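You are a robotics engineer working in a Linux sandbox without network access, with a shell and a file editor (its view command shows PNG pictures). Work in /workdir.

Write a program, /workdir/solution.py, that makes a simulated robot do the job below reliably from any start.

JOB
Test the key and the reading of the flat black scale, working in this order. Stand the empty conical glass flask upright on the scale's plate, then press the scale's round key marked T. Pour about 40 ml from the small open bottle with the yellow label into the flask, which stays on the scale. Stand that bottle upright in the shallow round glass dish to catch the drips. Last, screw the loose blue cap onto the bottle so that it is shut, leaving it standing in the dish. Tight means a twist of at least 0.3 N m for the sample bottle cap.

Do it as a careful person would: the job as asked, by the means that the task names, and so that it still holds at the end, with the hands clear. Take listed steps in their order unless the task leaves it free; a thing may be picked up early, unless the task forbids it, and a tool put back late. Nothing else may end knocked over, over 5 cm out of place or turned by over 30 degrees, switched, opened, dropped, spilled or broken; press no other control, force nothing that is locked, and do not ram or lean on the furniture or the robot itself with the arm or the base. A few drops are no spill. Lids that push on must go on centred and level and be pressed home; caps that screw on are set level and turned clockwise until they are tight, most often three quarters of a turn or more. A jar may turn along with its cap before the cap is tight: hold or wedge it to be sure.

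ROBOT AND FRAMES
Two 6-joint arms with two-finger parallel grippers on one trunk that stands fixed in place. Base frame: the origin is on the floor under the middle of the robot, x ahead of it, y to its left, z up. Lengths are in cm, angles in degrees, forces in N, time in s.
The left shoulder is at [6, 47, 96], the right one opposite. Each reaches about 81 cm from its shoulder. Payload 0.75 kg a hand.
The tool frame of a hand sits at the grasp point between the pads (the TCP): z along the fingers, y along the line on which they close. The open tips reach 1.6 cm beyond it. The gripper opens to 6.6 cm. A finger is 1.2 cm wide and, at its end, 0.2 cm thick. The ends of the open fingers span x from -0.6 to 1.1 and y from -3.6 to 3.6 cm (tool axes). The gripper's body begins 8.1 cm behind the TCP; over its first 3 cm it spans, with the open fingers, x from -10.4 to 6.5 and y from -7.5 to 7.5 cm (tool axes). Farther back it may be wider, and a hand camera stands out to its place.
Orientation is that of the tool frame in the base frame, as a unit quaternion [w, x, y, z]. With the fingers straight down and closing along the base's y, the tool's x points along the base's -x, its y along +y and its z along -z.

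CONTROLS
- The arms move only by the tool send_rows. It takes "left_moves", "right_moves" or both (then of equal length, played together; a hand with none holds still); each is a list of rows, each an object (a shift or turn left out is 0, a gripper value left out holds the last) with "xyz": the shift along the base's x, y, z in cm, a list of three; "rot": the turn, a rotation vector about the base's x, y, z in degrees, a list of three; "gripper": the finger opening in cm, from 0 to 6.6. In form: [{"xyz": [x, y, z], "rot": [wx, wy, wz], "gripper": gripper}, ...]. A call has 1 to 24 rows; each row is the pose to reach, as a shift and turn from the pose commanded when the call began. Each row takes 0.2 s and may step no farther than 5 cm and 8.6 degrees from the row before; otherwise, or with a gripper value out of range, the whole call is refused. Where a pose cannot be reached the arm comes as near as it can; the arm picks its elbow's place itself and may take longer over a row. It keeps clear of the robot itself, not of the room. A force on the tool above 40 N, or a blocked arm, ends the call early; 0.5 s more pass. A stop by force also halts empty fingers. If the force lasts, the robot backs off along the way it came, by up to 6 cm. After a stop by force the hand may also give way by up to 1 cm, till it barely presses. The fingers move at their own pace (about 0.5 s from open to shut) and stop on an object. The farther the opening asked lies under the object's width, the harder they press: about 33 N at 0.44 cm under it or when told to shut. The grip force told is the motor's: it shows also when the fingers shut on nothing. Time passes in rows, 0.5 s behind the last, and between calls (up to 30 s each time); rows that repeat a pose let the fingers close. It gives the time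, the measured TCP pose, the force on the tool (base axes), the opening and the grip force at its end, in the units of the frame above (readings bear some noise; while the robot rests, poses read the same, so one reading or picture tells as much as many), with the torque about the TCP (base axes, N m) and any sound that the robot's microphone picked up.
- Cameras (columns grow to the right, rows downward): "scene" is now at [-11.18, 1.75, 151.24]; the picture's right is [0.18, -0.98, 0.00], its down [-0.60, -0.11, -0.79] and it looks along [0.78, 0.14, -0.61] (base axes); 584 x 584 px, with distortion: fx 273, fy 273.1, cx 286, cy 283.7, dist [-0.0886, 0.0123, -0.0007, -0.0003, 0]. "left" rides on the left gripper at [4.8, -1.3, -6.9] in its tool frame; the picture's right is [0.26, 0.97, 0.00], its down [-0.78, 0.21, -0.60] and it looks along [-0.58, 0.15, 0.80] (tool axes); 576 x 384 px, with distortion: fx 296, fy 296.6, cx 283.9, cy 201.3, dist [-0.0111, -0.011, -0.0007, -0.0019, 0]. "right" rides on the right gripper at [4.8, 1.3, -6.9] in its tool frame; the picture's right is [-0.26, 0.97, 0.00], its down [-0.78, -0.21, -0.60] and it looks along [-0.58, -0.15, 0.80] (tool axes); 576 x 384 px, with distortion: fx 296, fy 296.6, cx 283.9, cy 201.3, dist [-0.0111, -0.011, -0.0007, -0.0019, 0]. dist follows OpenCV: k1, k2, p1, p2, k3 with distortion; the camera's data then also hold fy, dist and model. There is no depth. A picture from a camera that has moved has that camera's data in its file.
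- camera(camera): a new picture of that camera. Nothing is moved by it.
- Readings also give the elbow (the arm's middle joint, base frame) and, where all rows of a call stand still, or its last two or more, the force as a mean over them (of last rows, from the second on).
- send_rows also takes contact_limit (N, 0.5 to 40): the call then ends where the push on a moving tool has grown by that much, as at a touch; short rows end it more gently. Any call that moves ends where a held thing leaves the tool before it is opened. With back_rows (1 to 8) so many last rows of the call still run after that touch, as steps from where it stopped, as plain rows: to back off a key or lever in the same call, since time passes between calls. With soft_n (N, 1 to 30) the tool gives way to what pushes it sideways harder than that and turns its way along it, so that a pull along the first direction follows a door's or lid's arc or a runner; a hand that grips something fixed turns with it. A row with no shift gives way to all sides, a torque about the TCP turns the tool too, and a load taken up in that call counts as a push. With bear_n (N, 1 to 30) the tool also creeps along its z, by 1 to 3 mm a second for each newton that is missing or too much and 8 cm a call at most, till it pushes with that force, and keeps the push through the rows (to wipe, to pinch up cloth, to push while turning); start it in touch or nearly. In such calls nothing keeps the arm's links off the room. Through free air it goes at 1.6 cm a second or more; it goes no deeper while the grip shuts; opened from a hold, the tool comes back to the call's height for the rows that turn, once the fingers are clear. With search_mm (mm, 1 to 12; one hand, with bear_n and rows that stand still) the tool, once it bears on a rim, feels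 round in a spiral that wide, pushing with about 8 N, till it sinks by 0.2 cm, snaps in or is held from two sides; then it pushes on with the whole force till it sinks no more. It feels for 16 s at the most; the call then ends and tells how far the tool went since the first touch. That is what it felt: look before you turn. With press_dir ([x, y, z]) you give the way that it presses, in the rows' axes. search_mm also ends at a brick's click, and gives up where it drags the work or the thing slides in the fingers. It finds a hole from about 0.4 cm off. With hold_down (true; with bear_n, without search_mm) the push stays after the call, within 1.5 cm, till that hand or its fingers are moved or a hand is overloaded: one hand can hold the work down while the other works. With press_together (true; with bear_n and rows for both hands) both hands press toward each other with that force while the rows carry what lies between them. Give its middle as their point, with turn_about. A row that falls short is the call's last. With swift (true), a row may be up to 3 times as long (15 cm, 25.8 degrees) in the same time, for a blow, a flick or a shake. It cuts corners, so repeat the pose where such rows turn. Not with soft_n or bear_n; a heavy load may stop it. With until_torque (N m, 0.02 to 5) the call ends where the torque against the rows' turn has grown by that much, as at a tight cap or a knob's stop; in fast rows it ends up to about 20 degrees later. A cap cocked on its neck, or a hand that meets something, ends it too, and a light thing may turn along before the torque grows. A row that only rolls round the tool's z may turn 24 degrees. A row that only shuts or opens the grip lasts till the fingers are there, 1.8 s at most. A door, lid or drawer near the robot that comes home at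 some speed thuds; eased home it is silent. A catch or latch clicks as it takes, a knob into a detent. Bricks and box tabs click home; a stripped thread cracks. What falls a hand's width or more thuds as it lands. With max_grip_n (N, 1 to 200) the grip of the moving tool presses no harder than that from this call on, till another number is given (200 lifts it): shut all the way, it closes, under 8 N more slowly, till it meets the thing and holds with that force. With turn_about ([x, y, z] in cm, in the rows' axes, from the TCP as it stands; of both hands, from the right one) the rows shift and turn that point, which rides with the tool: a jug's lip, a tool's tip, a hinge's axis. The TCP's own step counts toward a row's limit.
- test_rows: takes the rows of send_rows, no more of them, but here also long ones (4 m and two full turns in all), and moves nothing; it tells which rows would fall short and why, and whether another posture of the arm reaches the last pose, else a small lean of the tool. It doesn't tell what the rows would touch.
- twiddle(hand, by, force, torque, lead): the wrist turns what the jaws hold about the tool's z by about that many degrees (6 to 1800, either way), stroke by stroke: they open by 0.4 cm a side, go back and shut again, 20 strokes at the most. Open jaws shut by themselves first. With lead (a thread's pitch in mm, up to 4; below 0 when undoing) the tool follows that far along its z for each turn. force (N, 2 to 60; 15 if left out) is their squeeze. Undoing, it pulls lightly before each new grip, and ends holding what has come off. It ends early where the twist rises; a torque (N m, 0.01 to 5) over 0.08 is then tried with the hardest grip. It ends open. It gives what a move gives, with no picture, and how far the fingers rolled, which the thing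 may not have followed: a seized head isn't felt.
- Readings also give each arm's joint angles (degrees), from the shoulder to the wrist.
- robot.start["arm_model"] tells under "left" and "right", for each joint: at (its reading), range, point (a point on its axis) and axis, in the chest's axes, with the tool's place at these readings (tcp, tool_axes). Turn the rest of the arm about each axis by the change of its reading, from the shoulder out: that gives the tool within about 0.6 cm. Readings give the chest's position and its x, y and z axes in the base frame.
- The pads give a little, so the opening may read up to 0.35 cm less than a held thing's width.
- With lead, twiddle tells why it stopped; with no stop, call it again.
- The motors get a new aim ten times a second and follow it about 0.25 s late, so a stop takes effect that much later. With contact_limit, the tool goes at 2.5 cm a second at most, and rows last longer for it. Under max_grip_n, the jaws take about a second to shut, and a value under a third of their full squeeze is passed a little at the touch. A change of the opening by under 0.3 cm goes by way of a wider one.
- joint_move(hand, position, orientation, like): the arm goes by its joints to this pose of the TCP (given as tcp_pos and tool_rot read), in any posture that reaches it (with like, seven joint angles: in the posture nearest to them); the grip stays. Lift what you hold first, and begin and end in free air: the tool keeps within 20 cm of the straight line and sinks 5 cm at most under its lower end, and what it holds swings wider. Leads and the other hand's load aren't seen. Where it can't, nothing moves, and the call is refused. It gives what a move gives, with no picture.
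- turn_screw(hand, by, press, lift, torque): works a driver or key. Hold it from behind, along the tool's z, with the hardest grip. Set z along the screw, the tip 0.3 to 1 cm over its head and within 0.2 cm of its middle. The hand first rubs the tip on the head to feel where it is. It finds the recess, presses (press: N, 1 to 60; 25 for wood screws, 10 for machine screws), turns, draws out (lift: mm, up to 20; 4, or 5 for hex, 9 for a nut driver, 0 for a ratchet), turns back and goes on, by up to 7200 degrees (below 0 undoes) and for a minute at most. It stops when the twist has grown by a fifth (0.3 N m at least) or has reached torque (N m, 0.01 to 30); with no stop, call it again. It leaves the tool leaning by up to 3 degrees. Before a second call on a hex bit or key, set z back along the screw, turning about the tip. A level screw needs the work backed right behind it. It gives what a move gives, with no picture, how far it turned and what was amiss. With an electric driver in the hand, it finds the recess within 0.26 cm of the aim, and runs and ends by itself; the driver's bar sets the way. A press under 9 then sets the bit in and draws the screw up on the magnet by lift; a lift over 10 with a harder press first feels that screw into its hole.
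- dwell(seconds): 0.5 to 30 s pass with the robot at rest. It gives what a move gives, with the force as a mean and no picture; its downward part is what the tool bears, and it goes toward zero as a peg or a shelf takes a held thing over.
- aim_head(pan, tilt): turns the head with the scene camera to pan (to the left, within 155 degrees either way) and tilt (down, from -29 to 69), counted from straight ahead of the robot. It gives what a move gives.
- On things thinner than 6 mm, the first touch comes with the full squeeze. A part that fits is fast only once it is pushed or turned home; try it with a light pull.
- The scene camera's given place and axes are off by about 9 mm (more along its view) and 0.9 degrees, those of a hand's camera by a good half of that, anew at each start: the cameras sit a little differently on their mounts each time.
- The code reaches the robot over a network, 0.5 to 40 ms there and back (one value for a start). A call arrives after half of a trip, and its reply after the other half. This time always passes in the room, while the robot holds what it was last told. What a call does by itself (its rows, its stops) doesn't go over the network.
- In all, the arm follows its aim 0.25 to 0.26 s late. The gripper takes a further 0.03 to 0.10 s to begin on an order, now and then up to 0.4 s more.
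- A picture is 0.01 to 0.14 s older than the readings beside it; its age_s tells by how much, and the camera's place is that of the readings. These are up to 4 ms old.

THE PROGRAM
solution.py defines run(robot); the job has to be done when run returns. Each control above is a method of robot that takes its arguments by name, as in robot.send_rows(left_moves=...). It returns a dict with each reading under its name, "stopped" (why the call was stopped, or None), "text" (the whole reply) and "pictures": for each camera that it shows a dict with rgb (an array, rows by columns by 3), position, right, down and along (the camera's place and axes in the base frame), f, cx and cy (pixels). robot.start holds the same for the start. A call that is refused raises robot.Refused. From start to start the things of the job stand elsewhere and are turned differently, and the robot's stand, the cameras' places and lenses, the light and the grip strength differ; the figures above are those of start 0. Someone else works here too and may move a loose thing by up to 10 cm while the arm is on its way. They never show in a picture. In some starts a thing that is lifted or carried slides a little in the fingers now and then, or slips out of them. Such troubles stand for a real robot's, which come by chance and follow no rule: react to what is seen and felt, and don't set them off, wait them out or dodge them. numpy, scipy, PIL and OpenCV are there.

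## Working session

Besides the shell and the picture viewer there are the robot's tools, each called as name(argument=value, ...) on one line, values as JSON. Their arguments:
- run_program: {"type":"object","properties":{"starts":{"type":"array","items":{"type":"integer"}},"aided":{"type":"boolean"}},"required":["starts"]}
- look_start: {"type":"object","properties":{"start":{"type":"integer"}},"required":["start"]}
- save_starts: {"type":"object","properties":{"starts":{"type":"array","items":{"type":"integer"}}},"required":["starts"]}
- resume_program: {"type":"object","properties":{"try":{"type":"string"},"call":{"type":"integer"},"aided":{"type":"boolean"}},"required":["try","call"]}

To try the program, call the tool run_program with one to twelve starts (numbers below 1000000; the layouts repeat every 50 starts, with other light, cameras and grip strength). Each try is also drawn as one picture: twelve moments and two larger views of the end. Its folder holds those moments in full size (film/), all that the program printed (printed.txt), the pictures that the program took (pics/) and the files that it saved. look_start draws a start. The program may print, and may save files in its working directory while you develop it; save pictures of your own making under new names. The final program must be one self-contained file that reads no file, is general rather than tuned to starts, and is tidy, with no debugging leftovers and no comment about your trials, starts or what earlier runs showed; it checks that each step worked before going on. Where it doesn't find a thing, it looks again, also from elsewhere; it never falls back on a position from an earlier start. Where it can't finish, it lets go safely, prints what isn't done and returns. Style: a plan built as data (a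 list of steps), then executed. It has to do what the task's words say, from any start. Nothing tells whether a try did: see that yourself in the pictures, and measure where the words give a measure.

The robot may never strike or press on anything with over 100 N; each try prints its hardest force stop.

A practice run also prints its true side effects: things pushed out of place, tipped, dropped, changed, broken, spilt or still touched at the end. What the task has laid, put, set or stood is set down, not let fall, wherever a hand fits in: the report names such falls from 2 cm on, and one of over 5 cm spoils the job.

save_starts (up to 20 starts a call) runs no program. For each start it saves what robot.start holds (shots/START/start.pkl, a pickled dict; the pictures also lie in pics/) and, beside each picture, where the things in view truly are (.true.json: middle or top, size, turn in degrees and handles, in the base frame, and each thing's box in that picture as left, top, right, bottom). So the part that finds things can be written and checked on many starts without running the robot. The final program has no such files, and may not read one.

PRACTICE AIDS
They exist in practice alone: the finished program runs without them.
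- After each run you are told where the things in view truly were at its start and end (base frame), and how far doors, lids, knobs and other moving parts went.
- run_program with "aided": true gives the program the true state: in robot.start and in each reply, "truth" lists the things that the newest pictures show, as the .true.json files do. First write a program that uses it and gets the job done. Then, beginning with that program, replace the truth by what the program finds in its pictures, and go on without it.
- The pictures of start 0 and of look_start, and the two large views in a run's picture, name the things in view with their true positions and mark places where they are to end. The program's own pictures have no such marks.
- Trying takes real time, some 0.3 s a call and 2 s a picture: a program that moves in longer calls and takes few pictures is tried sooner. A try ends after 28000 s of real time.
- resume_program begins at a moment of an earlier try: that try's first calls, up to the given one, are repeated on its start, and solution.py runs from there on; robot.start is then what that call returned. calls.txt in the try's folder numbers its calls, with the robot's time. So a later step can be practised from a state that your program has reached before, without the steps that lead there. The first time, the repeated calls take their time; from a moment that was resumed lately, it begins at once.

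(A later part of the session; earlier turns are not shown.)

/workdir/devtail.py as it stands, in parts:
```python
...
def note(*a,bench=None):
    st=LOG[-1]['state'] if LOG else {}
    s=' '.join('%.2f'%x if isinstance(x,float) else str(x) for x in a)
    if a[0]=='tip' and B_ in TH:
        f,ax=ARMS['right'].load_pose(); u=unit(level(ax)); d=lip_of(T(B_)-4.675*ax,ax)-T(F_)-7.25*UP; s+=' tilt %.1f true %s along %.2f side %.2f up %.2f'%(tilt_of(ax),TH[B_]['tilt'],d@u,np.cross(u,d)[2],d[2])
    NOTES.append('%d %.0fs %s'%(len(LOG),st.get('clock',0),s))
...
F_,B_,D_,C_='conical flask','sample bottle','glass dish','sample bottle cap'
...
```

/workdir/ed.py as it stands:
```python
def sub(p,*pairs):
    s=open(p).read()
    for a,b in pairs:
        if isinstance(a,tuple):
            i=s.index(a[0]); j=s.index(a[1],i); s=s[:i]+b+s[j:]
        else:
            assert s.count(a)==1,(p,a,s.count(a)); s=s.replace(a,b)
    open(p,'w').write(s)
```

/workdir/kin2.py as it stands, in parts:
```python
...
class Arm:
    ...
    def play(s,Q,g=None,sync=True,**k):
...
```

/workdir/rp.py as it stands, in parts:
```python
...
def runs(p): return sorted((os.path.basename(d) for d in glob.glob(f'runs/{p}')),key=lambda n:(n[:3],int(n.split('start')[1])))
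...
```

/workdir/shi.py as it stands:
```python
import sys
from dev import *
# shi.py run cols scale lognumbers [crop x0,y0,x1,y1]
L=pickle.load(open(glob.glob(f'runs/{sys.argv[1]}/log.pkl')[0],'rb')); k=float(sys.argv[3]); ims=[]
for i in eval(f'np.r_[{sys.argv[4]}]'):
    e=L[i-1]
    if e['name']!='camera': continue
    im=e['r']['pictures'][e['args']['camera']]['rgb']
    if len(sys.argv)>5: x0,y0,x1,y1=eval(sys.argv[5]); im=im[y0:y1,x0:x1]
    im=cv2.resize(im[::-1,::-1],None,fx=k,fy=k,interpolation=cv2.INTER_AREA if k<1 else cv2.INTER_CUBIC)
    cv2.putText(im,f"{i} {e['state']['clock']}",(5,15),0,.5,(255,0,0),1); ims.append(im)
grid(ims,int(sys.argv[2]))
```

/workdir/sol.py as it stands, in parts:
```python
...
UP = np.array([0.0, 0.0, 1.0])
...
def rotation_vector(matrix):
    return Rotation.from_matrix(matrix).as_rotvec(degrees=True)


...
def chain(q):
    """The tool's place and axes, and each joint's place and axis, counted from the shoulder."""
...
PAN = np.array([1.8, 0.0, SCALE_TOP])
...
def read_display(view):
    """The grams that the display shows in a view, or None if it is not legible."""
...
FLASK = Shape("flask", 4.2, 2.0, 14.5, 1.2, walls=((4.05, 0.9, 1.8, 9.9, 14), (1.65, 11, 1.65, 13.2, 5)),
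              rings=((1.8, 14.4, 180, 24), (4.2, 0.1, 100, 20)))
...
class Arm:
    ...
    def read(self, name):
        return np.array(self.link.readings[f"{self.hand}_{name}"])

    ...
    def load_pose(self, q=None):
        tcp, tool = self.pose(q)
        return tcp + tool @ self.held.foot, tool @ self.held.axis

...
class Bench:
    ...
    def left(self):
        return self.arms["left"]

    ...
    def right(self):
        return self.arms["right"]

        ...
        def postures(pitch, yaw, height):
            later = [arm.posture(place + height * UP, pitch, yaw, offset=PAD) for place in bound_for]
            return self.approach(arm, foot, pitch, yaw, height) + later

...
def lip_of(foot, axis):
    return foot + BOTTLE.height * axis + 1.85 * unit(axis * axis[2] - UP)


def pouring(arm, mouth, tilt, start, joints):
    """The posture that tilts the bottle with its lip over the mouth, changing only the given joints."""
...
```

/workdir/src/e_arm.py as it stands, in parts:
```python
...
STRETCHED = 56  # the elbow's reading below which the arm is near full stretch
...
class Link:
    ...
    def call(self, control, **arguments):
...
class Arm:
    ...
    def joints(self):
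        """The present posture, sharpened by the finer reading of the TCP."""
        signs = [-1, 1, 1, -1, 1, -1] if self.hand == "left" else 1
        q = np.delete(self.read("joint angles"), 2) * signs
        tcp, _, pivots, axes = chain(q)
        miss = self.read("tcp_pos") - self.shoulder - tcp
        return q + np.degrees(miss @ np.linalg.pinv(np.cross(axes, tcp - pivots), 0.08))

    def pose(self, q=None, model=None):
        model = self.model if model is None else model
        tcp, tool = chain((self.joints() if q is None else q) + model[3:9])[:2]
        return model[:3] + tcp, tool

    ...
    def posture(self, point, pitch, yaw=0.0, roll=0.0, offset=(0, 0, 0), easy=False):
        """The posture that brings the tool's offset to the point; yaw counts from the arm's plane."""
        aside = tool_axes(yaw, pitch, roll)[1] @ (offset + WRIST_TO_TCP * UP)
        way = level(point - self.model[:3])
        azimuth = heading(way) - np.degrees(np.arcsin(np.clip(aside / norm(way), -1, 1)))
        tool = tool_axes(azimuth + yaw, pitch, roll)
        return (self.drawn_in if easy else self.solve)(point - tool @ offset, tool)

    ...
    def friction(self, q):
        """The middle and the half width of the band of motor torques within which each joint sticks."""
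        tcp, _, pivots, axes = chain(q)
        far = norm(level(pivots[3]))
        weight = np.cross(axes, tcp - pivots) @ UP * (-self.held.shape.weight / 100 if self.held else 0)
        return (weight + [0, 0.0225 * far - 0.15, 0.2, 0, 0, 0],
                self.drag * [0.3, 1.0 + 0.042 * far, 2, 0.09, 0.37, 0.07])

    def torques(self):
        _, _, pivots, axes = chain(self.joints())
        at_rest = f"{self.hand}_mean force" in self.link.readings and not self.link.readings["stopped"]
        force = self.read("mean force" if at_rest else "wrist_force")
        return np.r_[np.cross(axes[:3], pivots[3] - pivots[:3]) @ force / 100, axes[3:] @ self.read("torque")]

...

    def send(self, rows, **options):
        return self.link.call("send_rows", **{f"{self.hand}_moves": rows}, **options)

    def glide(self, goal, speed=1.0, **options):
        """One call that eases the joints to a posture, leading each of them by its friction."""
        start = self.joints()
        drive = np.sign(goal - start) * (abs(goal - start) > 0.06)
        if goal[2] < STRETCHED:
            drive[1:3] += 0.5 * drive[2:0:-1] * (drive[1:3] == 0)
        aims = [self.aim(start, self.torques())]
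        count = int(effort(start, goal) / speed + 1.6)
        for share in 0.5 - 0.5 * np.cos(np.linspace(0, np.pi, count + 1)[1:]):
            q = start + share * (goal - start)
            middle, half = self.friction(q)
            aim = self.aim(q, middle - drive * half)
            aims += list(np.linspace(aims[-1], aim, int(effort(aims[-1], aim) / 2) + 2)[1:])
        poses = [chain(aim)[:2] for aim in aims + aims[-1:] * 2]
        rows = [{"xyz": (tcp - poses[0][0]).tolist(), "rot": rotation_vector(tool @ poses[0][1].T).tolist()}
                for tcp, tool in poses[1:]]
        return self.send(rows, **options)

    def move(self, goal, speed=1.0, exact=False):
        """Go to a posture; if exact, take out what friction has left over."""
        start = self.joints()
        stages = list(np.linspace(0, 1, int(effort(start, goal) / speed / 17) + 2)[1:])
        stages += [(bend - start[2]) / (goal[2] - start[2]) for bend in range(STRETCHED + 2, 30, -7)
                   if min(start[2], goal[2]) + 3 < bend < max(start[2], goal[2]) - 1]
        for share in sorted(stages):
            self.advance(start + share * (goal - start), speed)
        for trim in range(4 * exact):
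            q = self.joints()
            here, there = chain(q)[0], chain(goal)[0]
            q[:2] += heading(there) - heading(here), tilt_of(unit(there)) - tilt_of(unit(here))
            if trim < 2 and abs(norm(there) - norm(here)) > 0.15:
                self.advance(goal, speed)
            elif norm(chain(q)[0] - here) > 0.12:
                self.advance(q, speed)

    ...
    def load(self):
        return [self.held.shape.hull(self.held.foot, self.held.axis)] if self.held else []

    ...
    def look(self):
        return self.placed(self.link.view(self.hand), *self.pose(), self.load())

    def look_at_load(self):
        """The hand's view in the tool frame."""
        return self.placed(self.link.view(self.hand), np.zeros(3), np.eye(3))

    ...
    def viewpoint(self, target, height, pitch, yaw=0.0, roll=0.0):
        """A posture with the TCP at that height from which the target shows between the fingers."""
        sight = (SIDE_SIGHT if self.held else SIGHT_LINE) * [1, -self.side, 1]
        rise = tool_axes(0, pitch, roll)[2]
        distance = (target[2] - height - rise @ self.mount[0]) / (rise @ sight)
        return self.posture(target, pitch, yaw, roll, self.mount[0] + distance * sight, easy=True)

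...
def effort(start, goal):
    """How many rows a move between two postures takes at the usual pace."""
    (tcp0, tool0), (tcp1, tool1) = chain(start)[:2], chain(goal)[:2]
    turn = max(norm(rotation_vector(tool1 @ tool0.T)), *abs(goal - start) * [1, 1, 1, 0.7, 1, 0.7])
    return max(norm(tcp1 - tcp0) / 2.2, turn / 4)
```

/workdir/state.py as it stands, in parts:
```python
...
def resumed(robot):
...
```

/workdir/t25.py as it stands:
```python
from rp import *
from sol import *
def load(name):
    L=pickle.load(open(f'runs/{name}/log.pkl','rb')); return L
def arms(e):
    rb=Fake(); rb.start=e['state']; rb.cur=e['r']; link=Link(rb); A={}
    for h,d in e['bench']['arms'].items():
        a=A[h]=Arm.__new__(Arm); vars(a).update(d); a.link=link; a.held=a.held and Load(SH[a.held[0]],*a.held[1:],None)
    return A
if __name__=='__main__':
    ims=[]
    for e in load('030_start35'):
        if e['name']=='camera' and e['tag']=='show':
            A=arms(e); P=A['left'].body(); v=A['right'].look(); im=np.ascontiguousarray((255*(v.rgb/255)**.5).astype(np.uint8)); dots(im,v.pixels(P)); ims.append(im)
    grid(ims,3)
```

View /workdir/v/m.png

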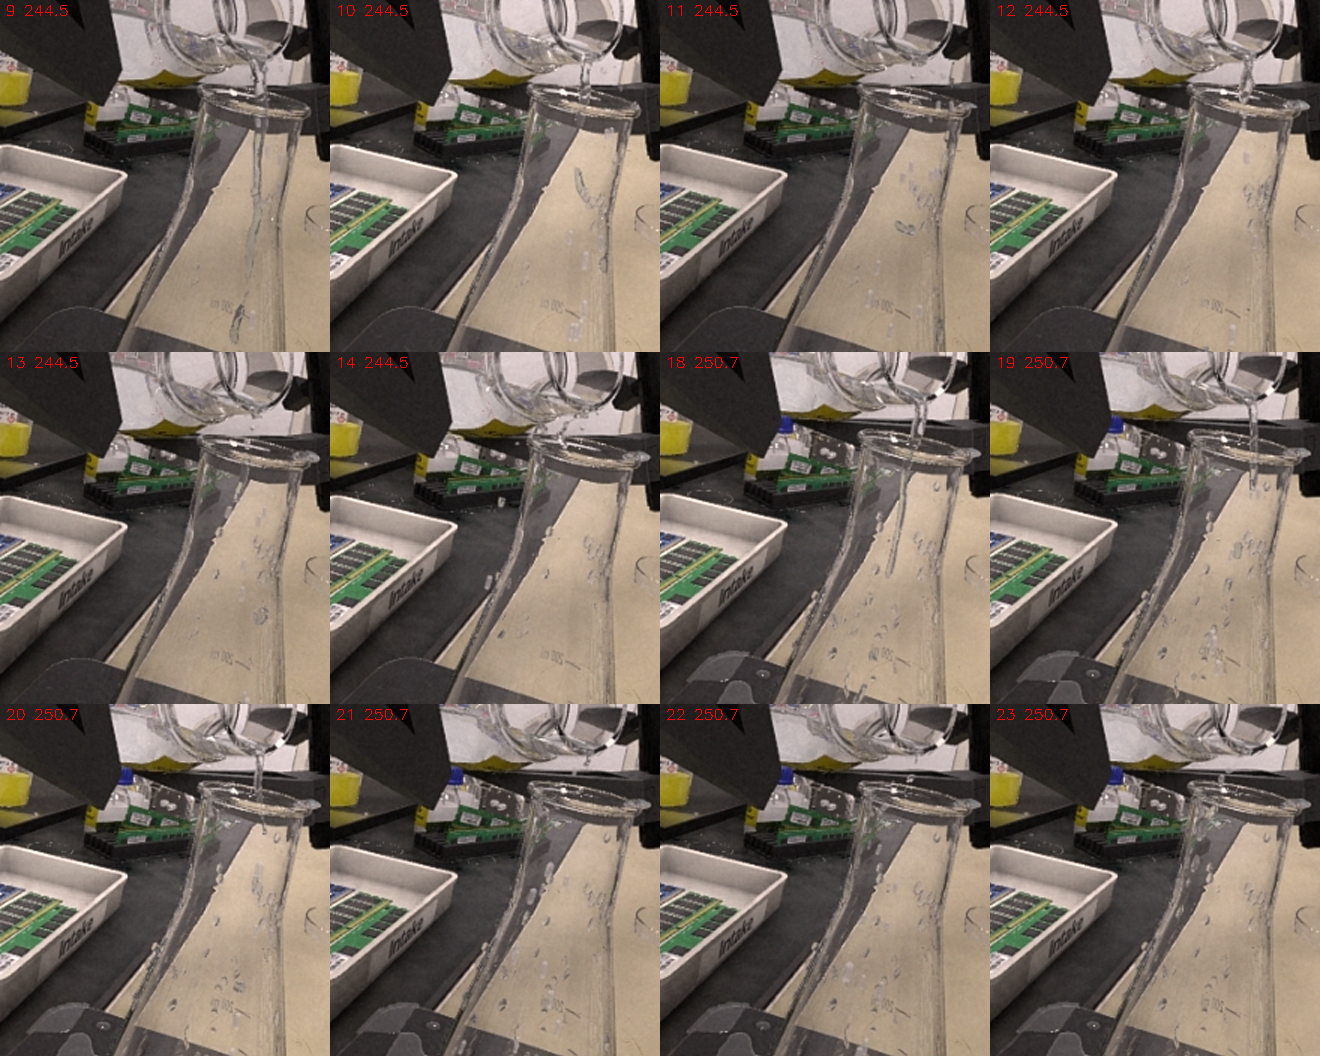

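```bash
cd /workdir
python - <<'E'
from ed import sub
sub('src/e_arm.py',
(('    def glide(','    def move('),'''    def play(self, postures):
        """One call that takes the joints through postures, one to a row, leading each joint by its friction."""
        last = self.joints()
        moving = abs(postures - last).max(0) > 0.06
        aims = [self.aim(last, self.torques())]
        for q in postures:
            drive, last = np.sign(q - last) * moving, q
            if postures[-1, 2] < STRETCHED:
                drive[1:3] += 0.5 * drive[2:0:-1] * (drive[1:3] == 0)
            middle, half = self.friction(q)
            aim = self.aim(q, middle - drive * half)
            aims += list(np.linspace(aims[-1], aim, int(effort(aims[-1], aim) / 2) + 2)[1:])
        poses = [chain(aim)[:2] for aim in (aims + aims[-1:] * 2)[:25]]
        return self.send([{"xyz": (tcp - poses[0][0]).tolist(), "rot": rotation_vector(tool @ poses[0][1].T).tolist()}
                          for tcp, tool in poses[1:]])

    def glide(self, goal, speed=1.0):
        """One call that eases the joints to a posture."""
        start = self.joints()
        phases = np.linspace(0, np.pi, min(int(effort(start, goal) / speed + 2.6), 20))[1:]
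        return self.play(start + np.outer(0.5 - 0.5 * np.cos(phases), goal - start))

'''),
('''    def send(self, rows, **options):
        return self.link.call("send_rows", **{f"{self.hand}_moves": rows}, **options)''','''    def send(self, rows):
        return self.link.call("send_rows", **{f"{self.hand}_moves": rows})'''))
E
python - <<'E'
from t25 import *
np.set_printoptions(precision=1,suppress=True,linewidth=200)
L=load('034_start21')
for e in L[62:68]: a=arms(e)['left']; print(e['tag'],a.joints(),a.pose()[0],len(e['args'].get('left_moves',[])))
E
cat > e19.py <<'E'

def main(robot):
    b=resumed(robot); left,right=b.left,b.right
    mouth=b.feet[FLASK]+FLASK.height*UP
    base=pouring(right,mouth,78,right.joints(),[0,3,4,5]); rest=pouring(right,mouth,64,base,[3,4,5])
    for tilt in TILTS:
        right.move(rest,.3); right.look_at_load(); note('tip',0,right.joints())
        start=right.joints(); peak=pouring(right,mouth,tilt,start,[3,4,5])
        right.play(np.r_[np.linspace(start,peak,int((tilt-64)/RATE)+1)[1:],np.linspace(peak,start,5)[1:]])
        o=[read_display(left.look())]
        for i in range(7): b.link.call('dwell',seconds=1.5); o.append(read_display(left.look()))
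        print(tilt,o)
    right.move(rest+[-3.5,0,0,0,0,25],.5); right.move(right.joints()+[-15,0,0,0,0,0],.5)
    left.move(left.viewpoint(PAN,24,75)); left.look()
TILTS=(80,86,92); RATE=1.8
E
./build.sh devtail.py state.py e19.py
```

```text
stand_flask/pick [-36.  -17.4 118.2  -0.9  31.8   0.4] [-5.1 27.5 17.6] 8
stand_flask/set_down/hover/go [-43.8   6.8  87.   -1.5  38.7   0.8] [ 0.6 13.9 19.9] 16
stand_flask/set_down/hover/go [-51.7   6.6  55.   -1.7  47.2   1.3] [-4.7  8.5 43.2] 23
stand_flask/set_down/hover/go [-51.7  18.7  56.1  -2.   45.9   1.4] [-0.7  3.1 30.4] 14
stand_flask/set_down/hover/go [-51.7  18.7  55.6  -1.2  46.5   0.9] [-0.6  3.3 30.6] 3
stand_flask/set_down/hover/go [-51.8  30.6  55.8  -1.2  46.7   0.7] [ 1.6  0.3 17.3] 15
```

resume_program(try="034_start34", call=139, aided=true)

```text
start 34: the program ran to its end; ended at 302 s after 59 calls; force stops 0; side effects: sample bottle tipped; sample bottle is still touched; picture: runs/036_start34/film.png
truly, at the start (base frame, cm): conical flask middle [39.9, 26.8, 97.2], turned 15.0 degrees; bench scale pan top [50.8, 0.0, 91.8], turned -90.0 degrees; bench scale tare button middle [40.4, -5.5, 91.9], slid to -0.0 (shut 0.0, open 0.2); sample bottle middle [42.7, -16.0, 94.7], turned -153.0 degrees; glass dish middle [43.2, -31.6, 90.7], turned -134.0 degrees; hood light switch middle [50.9, 45.0, 130.0], turned to 14.0 degrees (shut -14.0, open 14.0); fan switch middle [50.9, 45.0, 137.0], turned to 14.0 degrees (shut -14.0, open 14.0); memory module middle [68.8, -45.9, 93.3], turned -116.0 degrees; memory module middle [67.9, -42.8, 91.9], turned -116.0 degrees
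truly, at the end (base frame, cm): conical flask middle [50.8, -0.4, 99.0], turned -10.0 degrees; bench scale pan top [50.8, 0.0, 91.8], turned -90.0 degrees; bench scale tare button middle [40.4, -5.5, 91.9], slid to -0.0 (shut 0.0, open 0.2); sample bottle middle [67.0, -22.4, 107.9], turned -150.0 degrees; glass dish middle [43.2, -31.6, 90.7], turned -134.0 degrees; intake tray middle [69.5, -15.0, 91.6], turned -86.0 degrees; laptop memory module middle [73.3, -18.5, 90.5], turned -84.0 degrees; memory module middle [69.6, -15.2, 90.5], turned -87.0 degrees; memory module middle [66.2, -14.5, 90.5], turned -85.0 degrees; laptop memory module middle [72.8, -10.5, 90.5], turned -86.0 degrees; water bottle cap middle [86.5, -13.0, 102.9], turned -90.0 degrees; water bottle middle [86.5, -13.0, 96.8], turned -90.0 degrees; blue ported cap middle [76.3, -45.0, 96.6], turned -90.0 degrees; memory module middle [67.9, -42.8, 91.9], turned -116.0 degrees; memory module middle [68.5, -44.0, 91.9], turned -116.0 degrees; memory module middle [68.8, -45.9, 93.3], turned -116.0 degrees
truly, parts that move: bench scale tare button slides from 0 (shut) to 2 (open) mm: -0 at the start, -0 to -0 on the way, -0 at the end; hood light switch turns from -14 (shut) to 14 (open) degrees: 14 at the start, 14 to 14 on the way, 14 at the end; fan switch turns from -14 (shut) to 14 (open) degrees: 14 at the start, 14 to 14 on the way, 14 at the end
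80 [24, 20, 20, 20, 20, 20, 20, 20]
86 [39, 40, 40, 40, 40, 40, 40, 40]
92 [55, 55, 55, 55, 55, 55, 55, 55]
```

```bash
cd /workdir && grep tip runs/036_start34/notes.txt; python shi.py 036_start34 1 1.8 59
```

```text
3 233s tip 0 [ 44.9   23.92  80.41 -75.91  17.97  15.8 ] tilt 64.3 true 64 along -0.47 side 0.03 up 1.91
21 252s tip 0 [ 45.05  23.81  80.38 -75.9   18.48  15.9 ] tilt 64.3 true 65 along -0.64 side -0.26 up 1.91
39 272s tip 0 [ 44.97  23.64  80.61 -77.51  17.98  17.7 ] tilt 64.2 true 64 along -1.22 side -0.28 up 1.82
```

View /workdir/v/m.png

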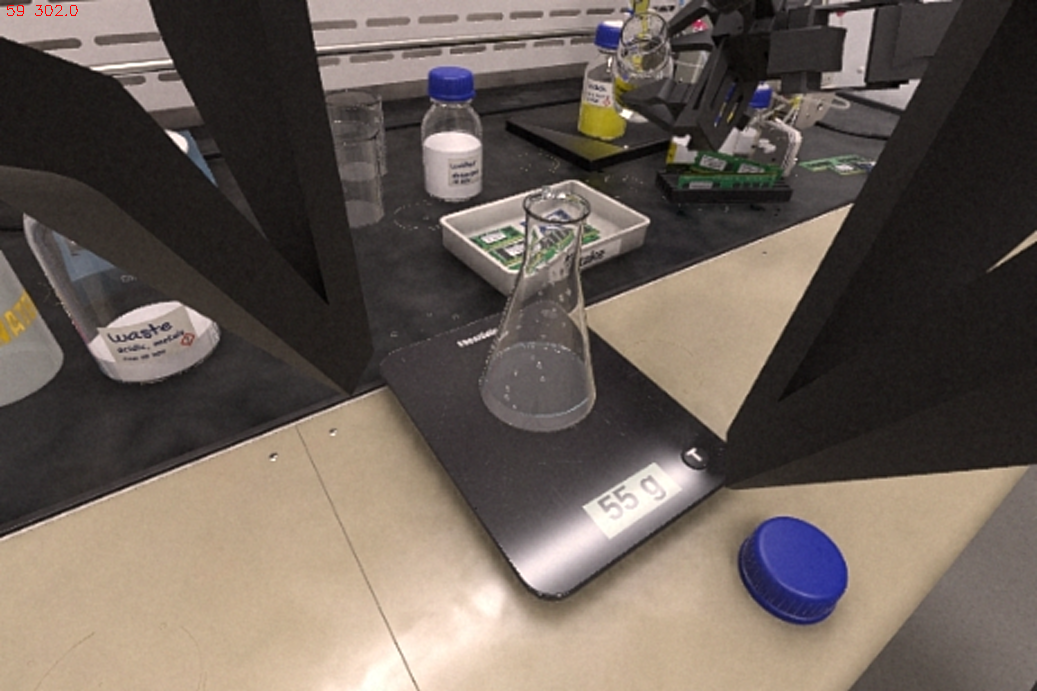

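```bash
cd /workdir && grep -v read runs/036_start34/notes.txt; python - <<'E'
from t25 import *
np.set_printoptions(precision=2,suppress=True,linewidth=200)
L=load('036_start34')
for i,e in enumerate(L):
    a=arms(e)['right']; f,ax=a.load_pose(); th={t['name']:t for t in e['r'].get('truth',[])}
    if i in(0,1,2,3,4,5,6,18,19,20,21,22,23,24,36,37,38,39,40,41,42): print(i+1,e['name'],a.joints(),lip_of(f,ax),f+4.675*ax,th.get(B_,{}).get('centre'),th.get(B_,{}).get('yaw'),a.torques())
E
```

```text
3 233s   held bottle err [-0.04  0.18 -0.06] tilt 64.30 64 op 5.42 rel [11.9 27.8 17.1]
3 233s tip 0 [ 44.9   23.92  80.41 -75.91  17.97  15.8 ] tilt 64.3 true 64 along -0.47 side 0.03 up 1.91
21 252s   held bottle err [-0.38  0.04  0.07] tilt 64.33 65 op 5.39 rel [12.2 27.9 17.1]
21 252s tip 0 [ 45.05  23.81  80.38 -75.9   18.48  15.9 ] tilt 64.3 true 65 along -0.64 side -0.26 up 1.91
39 272s   held bottle err [-0.9   0.36  0.36] tilt 64.21 64 op 5.39 rel [12.7 27.6 17. ]
39 272s tip 0 [ 44.97  23.64  80.61 -77.51  17.98  17.7 ] tilt 64.2 true 64 along -1.22 side -0.28 up 1.82Traceback (most recent call last):
  File "<stdin>", line 5, in <module>
  File "/workdir/sol.py", line 618, in load_pose
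    return tcp + tool @ self.held.foot, tool @ self.held.axis
                        ^^^^^^^^^^^^^^
AttributeError: 'NoneType' object has no attribute 'foot'
```

```bash
cd /workdir && cat > t35.py <<'E'
from t25 import *
np.set_printoptions(precision=2,suppress=True,linewidth=200)
L=load(sys.argv[1])
for i in eval(f'np.r_[{sys.argv[2]}]'):
    e=L[i-1]; a=arms(e)['right']; f,ax=a.load_pose(); th={t['name']:t for t in e['r'].get('truth',[])}
    print(i,e['name'][:4],a.joints(),lip_of(f,ax),f+4.675*ax,th.get(B_,{}).get('centre'),th.get(B_,{}).get('yaw'),a.read('opening'))
E
python t35.py 036_start34 2:8,19:26,37:44,55; python shi.py 036_start34 3 .75 3,21,39
```

```text
2 send [ 44.9   23.92  80.41 -75.91  17.97  15.8 ] [ 2.11 -0.54 18.1 ] [ 6.06 -3.62 17.74] [55.1, -3.8, 107.8] -124.0 5.42
3 came [ 44.9   23.92  80.41 -75.91  17.97  15.8 ] [ 2.11 -0.54 18.1 ] [ 6.06 -3.62 17.74] [55.1, -3.8, 107.8] -124.0 5.42
4 send [ 44.98  23.9   80.44 -76.21  18.29  16.1 ] [ 2.12 -0.56 18.11] [ 6.06 -3.66 17.76] [55.4, -3.7, 107.7] -128.0 5.39
5 came [ 44.98  23.9   80.44 -76.21  18.29  16.1 ] [ 2.12 -0.56 18.11] [ 6.06 -3.66 17.76] [55.5, -3.7, 107.7] -128.0 5.39
6 dwel [ 44.98  23.88  80.45 -76.21  18.29  16.1 ] [ 2.12 -0.56 18.12] [ 6.06 -3.67 17.77] [55.5, -3.7, 107.7] -128.0 5.39
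7 came [ 44.98  23.88  80.45 -76.21  18.29  16.1 ] [ 2.12 -0.56 18.12] [ 6.06 -3.67 17.77] [55.5, -3.7, 107.7] -128.0 5.39
19 came [ 44.89  23.84  80.45 -76.22  18.26  16.1 ] [ 2.17 -0.63 18.17] [ 6.11 -3.74 17.82] [55.5, -3.8, 107.8] -128.0 5.39
20 send [ 45.05  23.81  80.38 -75.9   18.48  15.9 ] [ 2.09 -0.55 18.23] [ 6.02 -3.66 17.87] [55.4, -3.7, 107.8] -128.0 5.39
21 came [ 45.05  23.81  80.38 -75.9   18.48  15.9 ] [ 2.09 -0.55 18.23] [ 6.02 -3.66 17.87] [55.4, -3.7, 107.8] -128.0 5.39
22 send [ 45.01  23.8   80.   -76.5   18.5   16.  ] [ 2.18 -0.55 18.56] [ 6.13 -3.65 18.24] [56.1, -4.0, 107.9] -128.0 5.39
23 came [ 45.01  23.8   80.   -76.5   18.5   16.  ] [ 2.18 -0.55 18.56] [ 6.13 -3.65 18.24] [56.1, -4.0, 107.9] -128.0 5.39
24 dwel [ 44.99  23.76  79.94 -76.51  18.48  16.  ] [ 2.19 -0.55 18.65] [ 6.14 -3.65 18.34] [56.1, -3.9, 108.0] -128.0 5.39
25 came [ 44.99  23.76  79.94 -76.51  18.48  16.  ] [ 2.19 -0.55 18.65] [ 6.14 -3.65 18.34] [56.1, -3.9, 108.0] -128.0 5.39
37 came [ 45.03  23.62  79.58 -74.8   18.58  14.7 ] [ 2.16 -0.52 18.97] [ 6.11 -3.62 18.62] [56.0, -3.9, 108.3] -128.0 5.39
38 send [ 44.97  23.64  80.61 -77.51  17.98  17.7 ] [ 2.03 -0.57 18.43] [ 6.   -3.64 18.06] [55.9, -4.0, 107.7] -127.0 5.39
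39 came [ 44.97  23.64  80.61 -77.51  17.98  17.7 ] [ 2.03 -0.57 18.43] [ 6.   -3.64 18.06] [55.9, -4.0, 107.7] -127.0 5.39
40 send [ 44.96  23.58  80.64 -76.81  17.9   17.3 ] [ 1.99 -0.56 18.43] [ 5.95 -3.63 18.03] [55.9, -3.9, 107.7] -127.0 5.39
41 came [ 44.96  23.58  80.64 -76.81  17.9   17.3 ] [ 1.99 -0.56 18.43] [ 5.95 -3.63 18.03] [55.9, -3.9, 107.7] -127.0 5.39
42 dwel [ 44.98  23.57  80.62 -76.81  17.99  17.3 ] [ 1.99 -0.57 18.46] [ 5.95 -3.64 18.07] [55.9, -3.9, 107.7] -127.0 5.39
43 came [ 44.98  23.57  80.62 -76.81  17.99  17.3 ] [ 1.99 -0.57 18.46] [ 5.95 -3.64 18.07] [55.9, -3.9, 107.7] -127.0 5.39
55 came [ 44.98  23.49  80.57 -76.7   18.1   17.1 ] [ 2.01 -0.6  18.56] [ 5.96 -3.68 18.18] [55.9, -4.0, 107.8] -128.0 5.39
```

View /workdir/v/m.png

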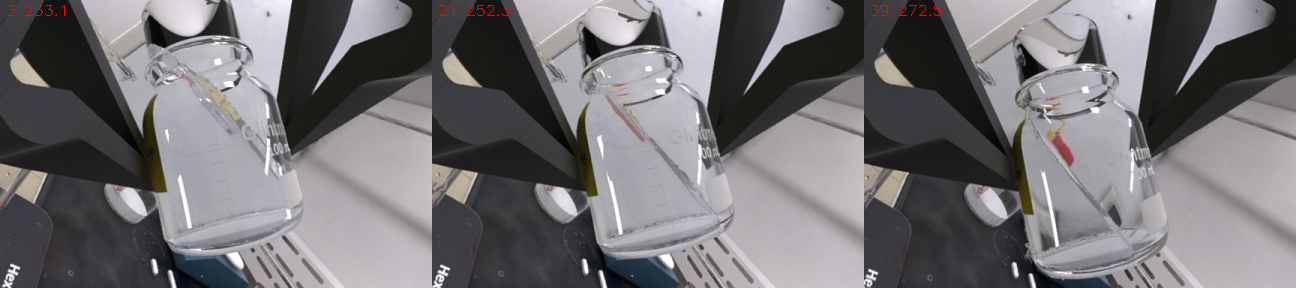

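```bash
cd /workdir && cat > t36.py <<'E'
from t25 import *
np.set_printoptions(precision=2,suppress=True,linewidth=200)
for r in runs(sys.argv[1]):
  L=load(r); th={}; print(r)
  for i,e in enumerate(L):
    th.update({t['name']:t for t in e['r'].get('truth',[])})
    if e['tag'].endswith('/slide') or len(sys.argv)>2 and ('slide/release' in e['tag'] or 'slide/take/look_at_load' in e['tag']) or i==len(L)-1:
        a=arms(e)['right']; c=np.array(th[B_]['centre']); print(' ',i+1,e['tag'][:22],a.joints()[:3],'z %.2f'%a.pose()[0][2],a.torques()[:3],'bz %.1f'%(c[2]-95.1),th[B_]['tilt'],'dish',th[D_]['centre']-c+4.4*UP,th[D_]['tilt'])
E
python t36.py 034_start12 v;  python t36.py '034_start[23][457]'; python shi.py 034_start12 2 1 326,352
```

```text
034_start12
  240 bring_near/slide/take/ [ 34.53   2.61 124.84] z 4.71 [-0.15  1.19 -1.01] bz 0.1 0 dish [-0.3 -0.2 -0.1] 0
  241 bring_near/slide [ 39.39   2.59 124.58] z 4.92 [-0.26 -0.34  1.13] bz 0.3 1 dish [ 0.3 -0.6 -0.3] 0
  242 bring_near/slide [ 44.71   3.77 123.5 ] z 4.66 [-0.7  -1.28  2.66] bz 0.0 0 dish [ 0.4 -0.5  0. ] 0
  243 bring_near/slide [ 48.59   4.48 122.52] z 4.59 [-0.24 -1.82  1.94] bz 0.0 0 dish [ 0.4 -0.5  0. ] 0
  244 bring_near/slide [ 48.73   4.48 122.55] z 4.62 [-0.05  1.22 -0.31] bz 0.0 0 dish [0.2 0.  0. ] 0
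  245 bring_near/slide/relea [ 48.71   4.48 122.56] z 4.63 [ 0.06  0.41 -0.34] bz 0.0 1 dish [0.2 0.  0. ] 0
  246 bring_near/slide/relea [ 48.71   4.47 122.56] z 4.62 [0.16 0.51 0.03] bz 0.0 0 dish [0.2 0.  0. ] 0
  247 bring_near/slide/relea [ 50.93  -3.36 126.54] z 7.21 [-0.57  3.36 -1.49] bz 0.0 0 dish [0.2 0.  0. ] 0
  248 bring_near/slide/relea [ 54.68 -10.44 128.28] z 9.73 [-0.57  3.1  -1.47] bz 0.0 0 dish [0.2 0.  0. ] 0
  340 put_back/slide/take/lo [ 48.65   3.92 123.38] z 4.43 [-0.23  1.42 -0.87] bz 0.1 1 dish [ 0.1 -0.1 -0.1] 0
  341 put_back/slide [ 43.51   2.12 124.63] z 5.05 [ 0.71  3.21 -1.79] bz 0.7 1 dish [-0.3  0.7 -0.7] 0
  342 put_back/slide [ 39.51   2.19 125.24] z 4.87 [ 1.44 -0.85 -2.7 ] bz 0.6 2 dish [-0.2  0.7 -0.2] 6
  343 put_back/slide [ 33.85   2.09 125.27] z 4.88 [ 2.42 -4.14 -1.42] bz 0.6 1 dish [-0.2  0.7 -0.1] 7
  344 put_back/slide [ 34.26   2.11 125.19] z 4.80 [-0.13 -2.14 -3.06] bz 0.5 2 dish [ 0.   0.6 -0.1] 6
  345 put_back/slide/release [ 34.32   2.07 125.17] z 4.82 [-0.38 -0.06 -1.18] bz 0.5 2 dish [ 0.   0.6 -0.1] 6
  346 put_back/slide/release [ 34.29   2.05 125.21] z 4.74 [-0.36  0.17 -0.62] bz 0.2 8 dish [ 0.   0.2 -0.2] 0
  347 put_back/slide/release [ 36.76  -6.11 129.26] z 7.20 [-0.53  3.18 -1.42] bz 0.2 8 dish [ 0.   0.2 -0.2] 0
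  348 put_back/slide/release [ 40.11 -13.02 130.94] z 9.67 [-0.46  2.99 -1.5 ] bz 0.2 8 dish [ 0.   0.2 -0.2] 0
  360 clear_hands/park/go [22.02 -1.11 81.98] z 22.10 [0.3  2.91 2.09] bz 0.2 8 dish [ 0.   0.2 -0.2] 0
034_start27
  249 bring_near/slide [ 37.28  15.17 107.06] z 4.62 [-0.35  3.8  -0.98] bz 0.0 1 dish [ 0.6 -0.3  0. ] 0
  250 bring_near/slide [ 41.62  11.65 112.48] z 4.61 [-0.65  3.11 -1.63] bz 0.0 0 dish [ 0.6 -0.3  0. ] 0
  251 bring_near/slide [ 45.25   8.32 117.05] z 4.64 [-0.29  3.19 -1.51] bz 0.0 1 dish [ 0.5 -0.3  0. ] 0
  252 bring_near/slide [ 45.25   8.92 116.29] z 4.61 [ 0.11 -2.25  1.46] bz 0.0 0 dish [ 0.2 -0.1  0. ] 0
  352 put_back/slide [ 41.02  11.35 113.13] z 4.60 [ 0.61 -2.51  1.33] bz 0.0 0 dish [-0.6  0.1  0. ] 0
  353 put_back/slide [ 37.41  14.38 108.26] z 4.67 [ 0.15 -1.32  2.35] bz 0.0 0 dish [-0.6  0.2  0. ] 0
  354 put_back/slide [ 33.35  18.38 102.12] z 4.59 [ 0.51 -1.91  1.93] bz 0.0 0 dish [-0.6  0.3  0. ] 0
  355 put_back/slide [ 33.97  17.39 103.78] z 4.58 [-0.18  3.64 -1.44] bz 0.0 0 dish [0.2 0.2 0. ] 0
  371 clear_hands/park/go [30.49 -5.72 87.67] z 21.89 [ 0.32 -1.62 -1.41] bz 0.0 0 dish [0.2 0.2 0. ] 0
034_start34
  247 bring_near/slide [ 39.53  -4.26 132.81] z 4.56 [-0.77  1.74 -1.62] bz 0.0 0 dish [ 0.2 -0.6  0. ] 0
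  248 bring_near/slide [ 44.68  -4.22 132.76] z 4.61 [-0.28 -1.65  0.1 ] bz 0.0 1 dish [ 0.3 -0.5  0. ] 0
  249 bring_near/slide [ 49.07  -3.97 132.2 ] z 4.65 [-0.79 -1.23  2.65] bz 0.0 1 dish [ 0.3 -0.6  0. ] 0
  250 bring_near/slide [ 53.02  -2.88 130.86] z 4.66 [-0.74 -1.86  1.7 ] bz 0.0 0 dish [ 0.3 -0.6  0. ] 0
  251 bring_near/slide [ 52.6   -3.09 131.56] z 4.66 [ 0.66  2.11 -2.48] bz 0.0 1 dish [ 0.1 -0.2  0. ] 0
  355 put_back/slide [ 48.89  -4.54 133.39] z 4.52 [ 0.77  2.5  -2.25] bz 0.0 0 dish [-0.2  0.7  0.1] 0
  356 put_back/slide [ 44.03  -5.01 134.11] z 4.49 [ 0.55  2.32 -2.2 ] bz 0.0 0 dish [-0.2  0.7  0. ] 0
  357 put_back/slide [ 39.45  -5.02 133.62] z 4.55 [0.53 0.73 1.26] bz 0.1 0 dish [-0.2  0.6 -0.1] 0
  358 put_back/slide [ 34.65  -4.56 133.52] z 4.44 [ 0.71 -1.05  1.7 ] bz 0.0 1 dish [-0.3  0.6  0. ] 0
  359 put_back/slide [ 35.6   -4.67 133.54] z 4.46 [-0.68  2.5  -0.71] bz 0.0 0 dish [0.  0.1 0. ] 0
  375 clear_hands/park/go [ 25.87 -18.94 100.21] z 21.86 [ 0.14  1.83 -1.71] bz 0.0 0 dish [0.  0.1 0. ] 0
034_start35
  245 bring_near/slide [ 30.47 -11.42 140.98] z 4.59 [-0.12  1.98 -2.37] bz 0.1 1 dish [ 0.3 -0.7 -0.1] 0
  246 bring_near/slide [ 35.98 -11.98 141.68] z 4.48 [-0.56  2.1  -2.12] bz 0.0 1 dish [ 0.3 -0.6  0. ] 0
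  247 bring_near/slide [ 40.56 -12.2  141.69] z 4.50 [-0.02  2.39 -1.47] bz 0.0 1 dish [ 0.4 -0.6  0. ] 0
  248 bring_near/slide [ 46.56 -11.72 141.35] z 4.62 [-0.52 -0.93  2.75] bz 0.1 1 dish [ 0.4 -0.6 -0.1] 0
  249 bring_near/slide [ 50.68 -10.51 140.25] z 4.53 [-0.4  -1.46  2.33] bz 0.0 1 dish [ 0.5 -0.6  0. ] 0
  250 bring_near/slide [ 50.21 -10.84 140.36] z 4.50 [ 0.22  2.39 -1.66] bz 0.0 0 dish [ 0.4 -0.2  0. ] 0
  343 put_back/slide [ 45.69 -13.05 142.73] z 4.56 [ 0.58  1.78 -2.39] bz 0.0 0 dish [0.1 0.6 0. ] 0
  344 put_back/slide [ 40.07 -13.24 142.84] z 4.57 [ 0.09  2.15 -1.61] bz 0.0 0 dish [-0.3  0.6  0. ] 0
  345 put_back/slide [ 35.29 -13.15 142.83] z 4.70 [ 0.27 -0.69 -0.34] bz 0.2 1 dish [-0.4  0.5 -0.2] 0
  346 put_back/slide [ 29.72 -12.36 142.04] z 4.52 [ 0.47 -1.4   2.4 ] bz 0.0 0 dish [-0.3  0.6  0. ] 0
  347 put_back/slide [ 24.57 -10.98 140.65] z 4.57 [ 0.42 -0.97  2.75] bz 0.1 0 dish [-0.3  0.6 -0.1] 0
  348 put_back/slide [ 25.57 -10.99 140.93] z 4.46 [-0.05  1.79 -2.15] bz 0.0 0 dish [0. 0. 0.] 0
  364 clear_hands/park/go [  8.7  -23.94 104.34] z 21.94 [-0.12 -0.7   2.05] bz 0.0 0 dish [0. 0. 0.] 0
034_start37
  267 bring_near/slide [ 40.6   13.57 108.73] z 4.81 [-0.04  4.16 -1.68] bz 0.3 0 dish [ 0.7 -0.2 -0.3] 0
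  268 bring_near/slide [ 44.65  11.14 113.03] z 4.50 [-0.57  3.04 -2.09] bz 0.0 0 dish [ 0.7 -0.2  0.1] 0
  269 bring_near/slide [ 43.9   11.38 112.67] z 4.55 [ 0.49 -2.29  2.  ] bz 0.0 0 dish [0.2 0.2 0. ] 0
  377 put_back/slide [ 40.06  12.99 109.64] z 4.61 [ 0.11 -1.54  2.65] bz 0.1 0 dish [-0.5  0.5 -0.1] 0
  378 put_back/slide [ 36.39  15.97 105.27] z 4.49 [ 0.12 -1.81  2.6 ] bz 0.0 0 dish [-0.5  0.5  0. ] 0
  379 put_back/slide [ 36.81  15.33 106.3 ] z 4.51 [-0.15  3.97 -1.83] bz 0.0 0 dish [0.1 0.3 0. ] 0
  395 clear_hands/park/go [24.11 11.63 66.1 ] z 21.54 [-0.12 -1.43 -1.41] bz 0.0 0 dish [0.1 0.2 0. ] 0
```

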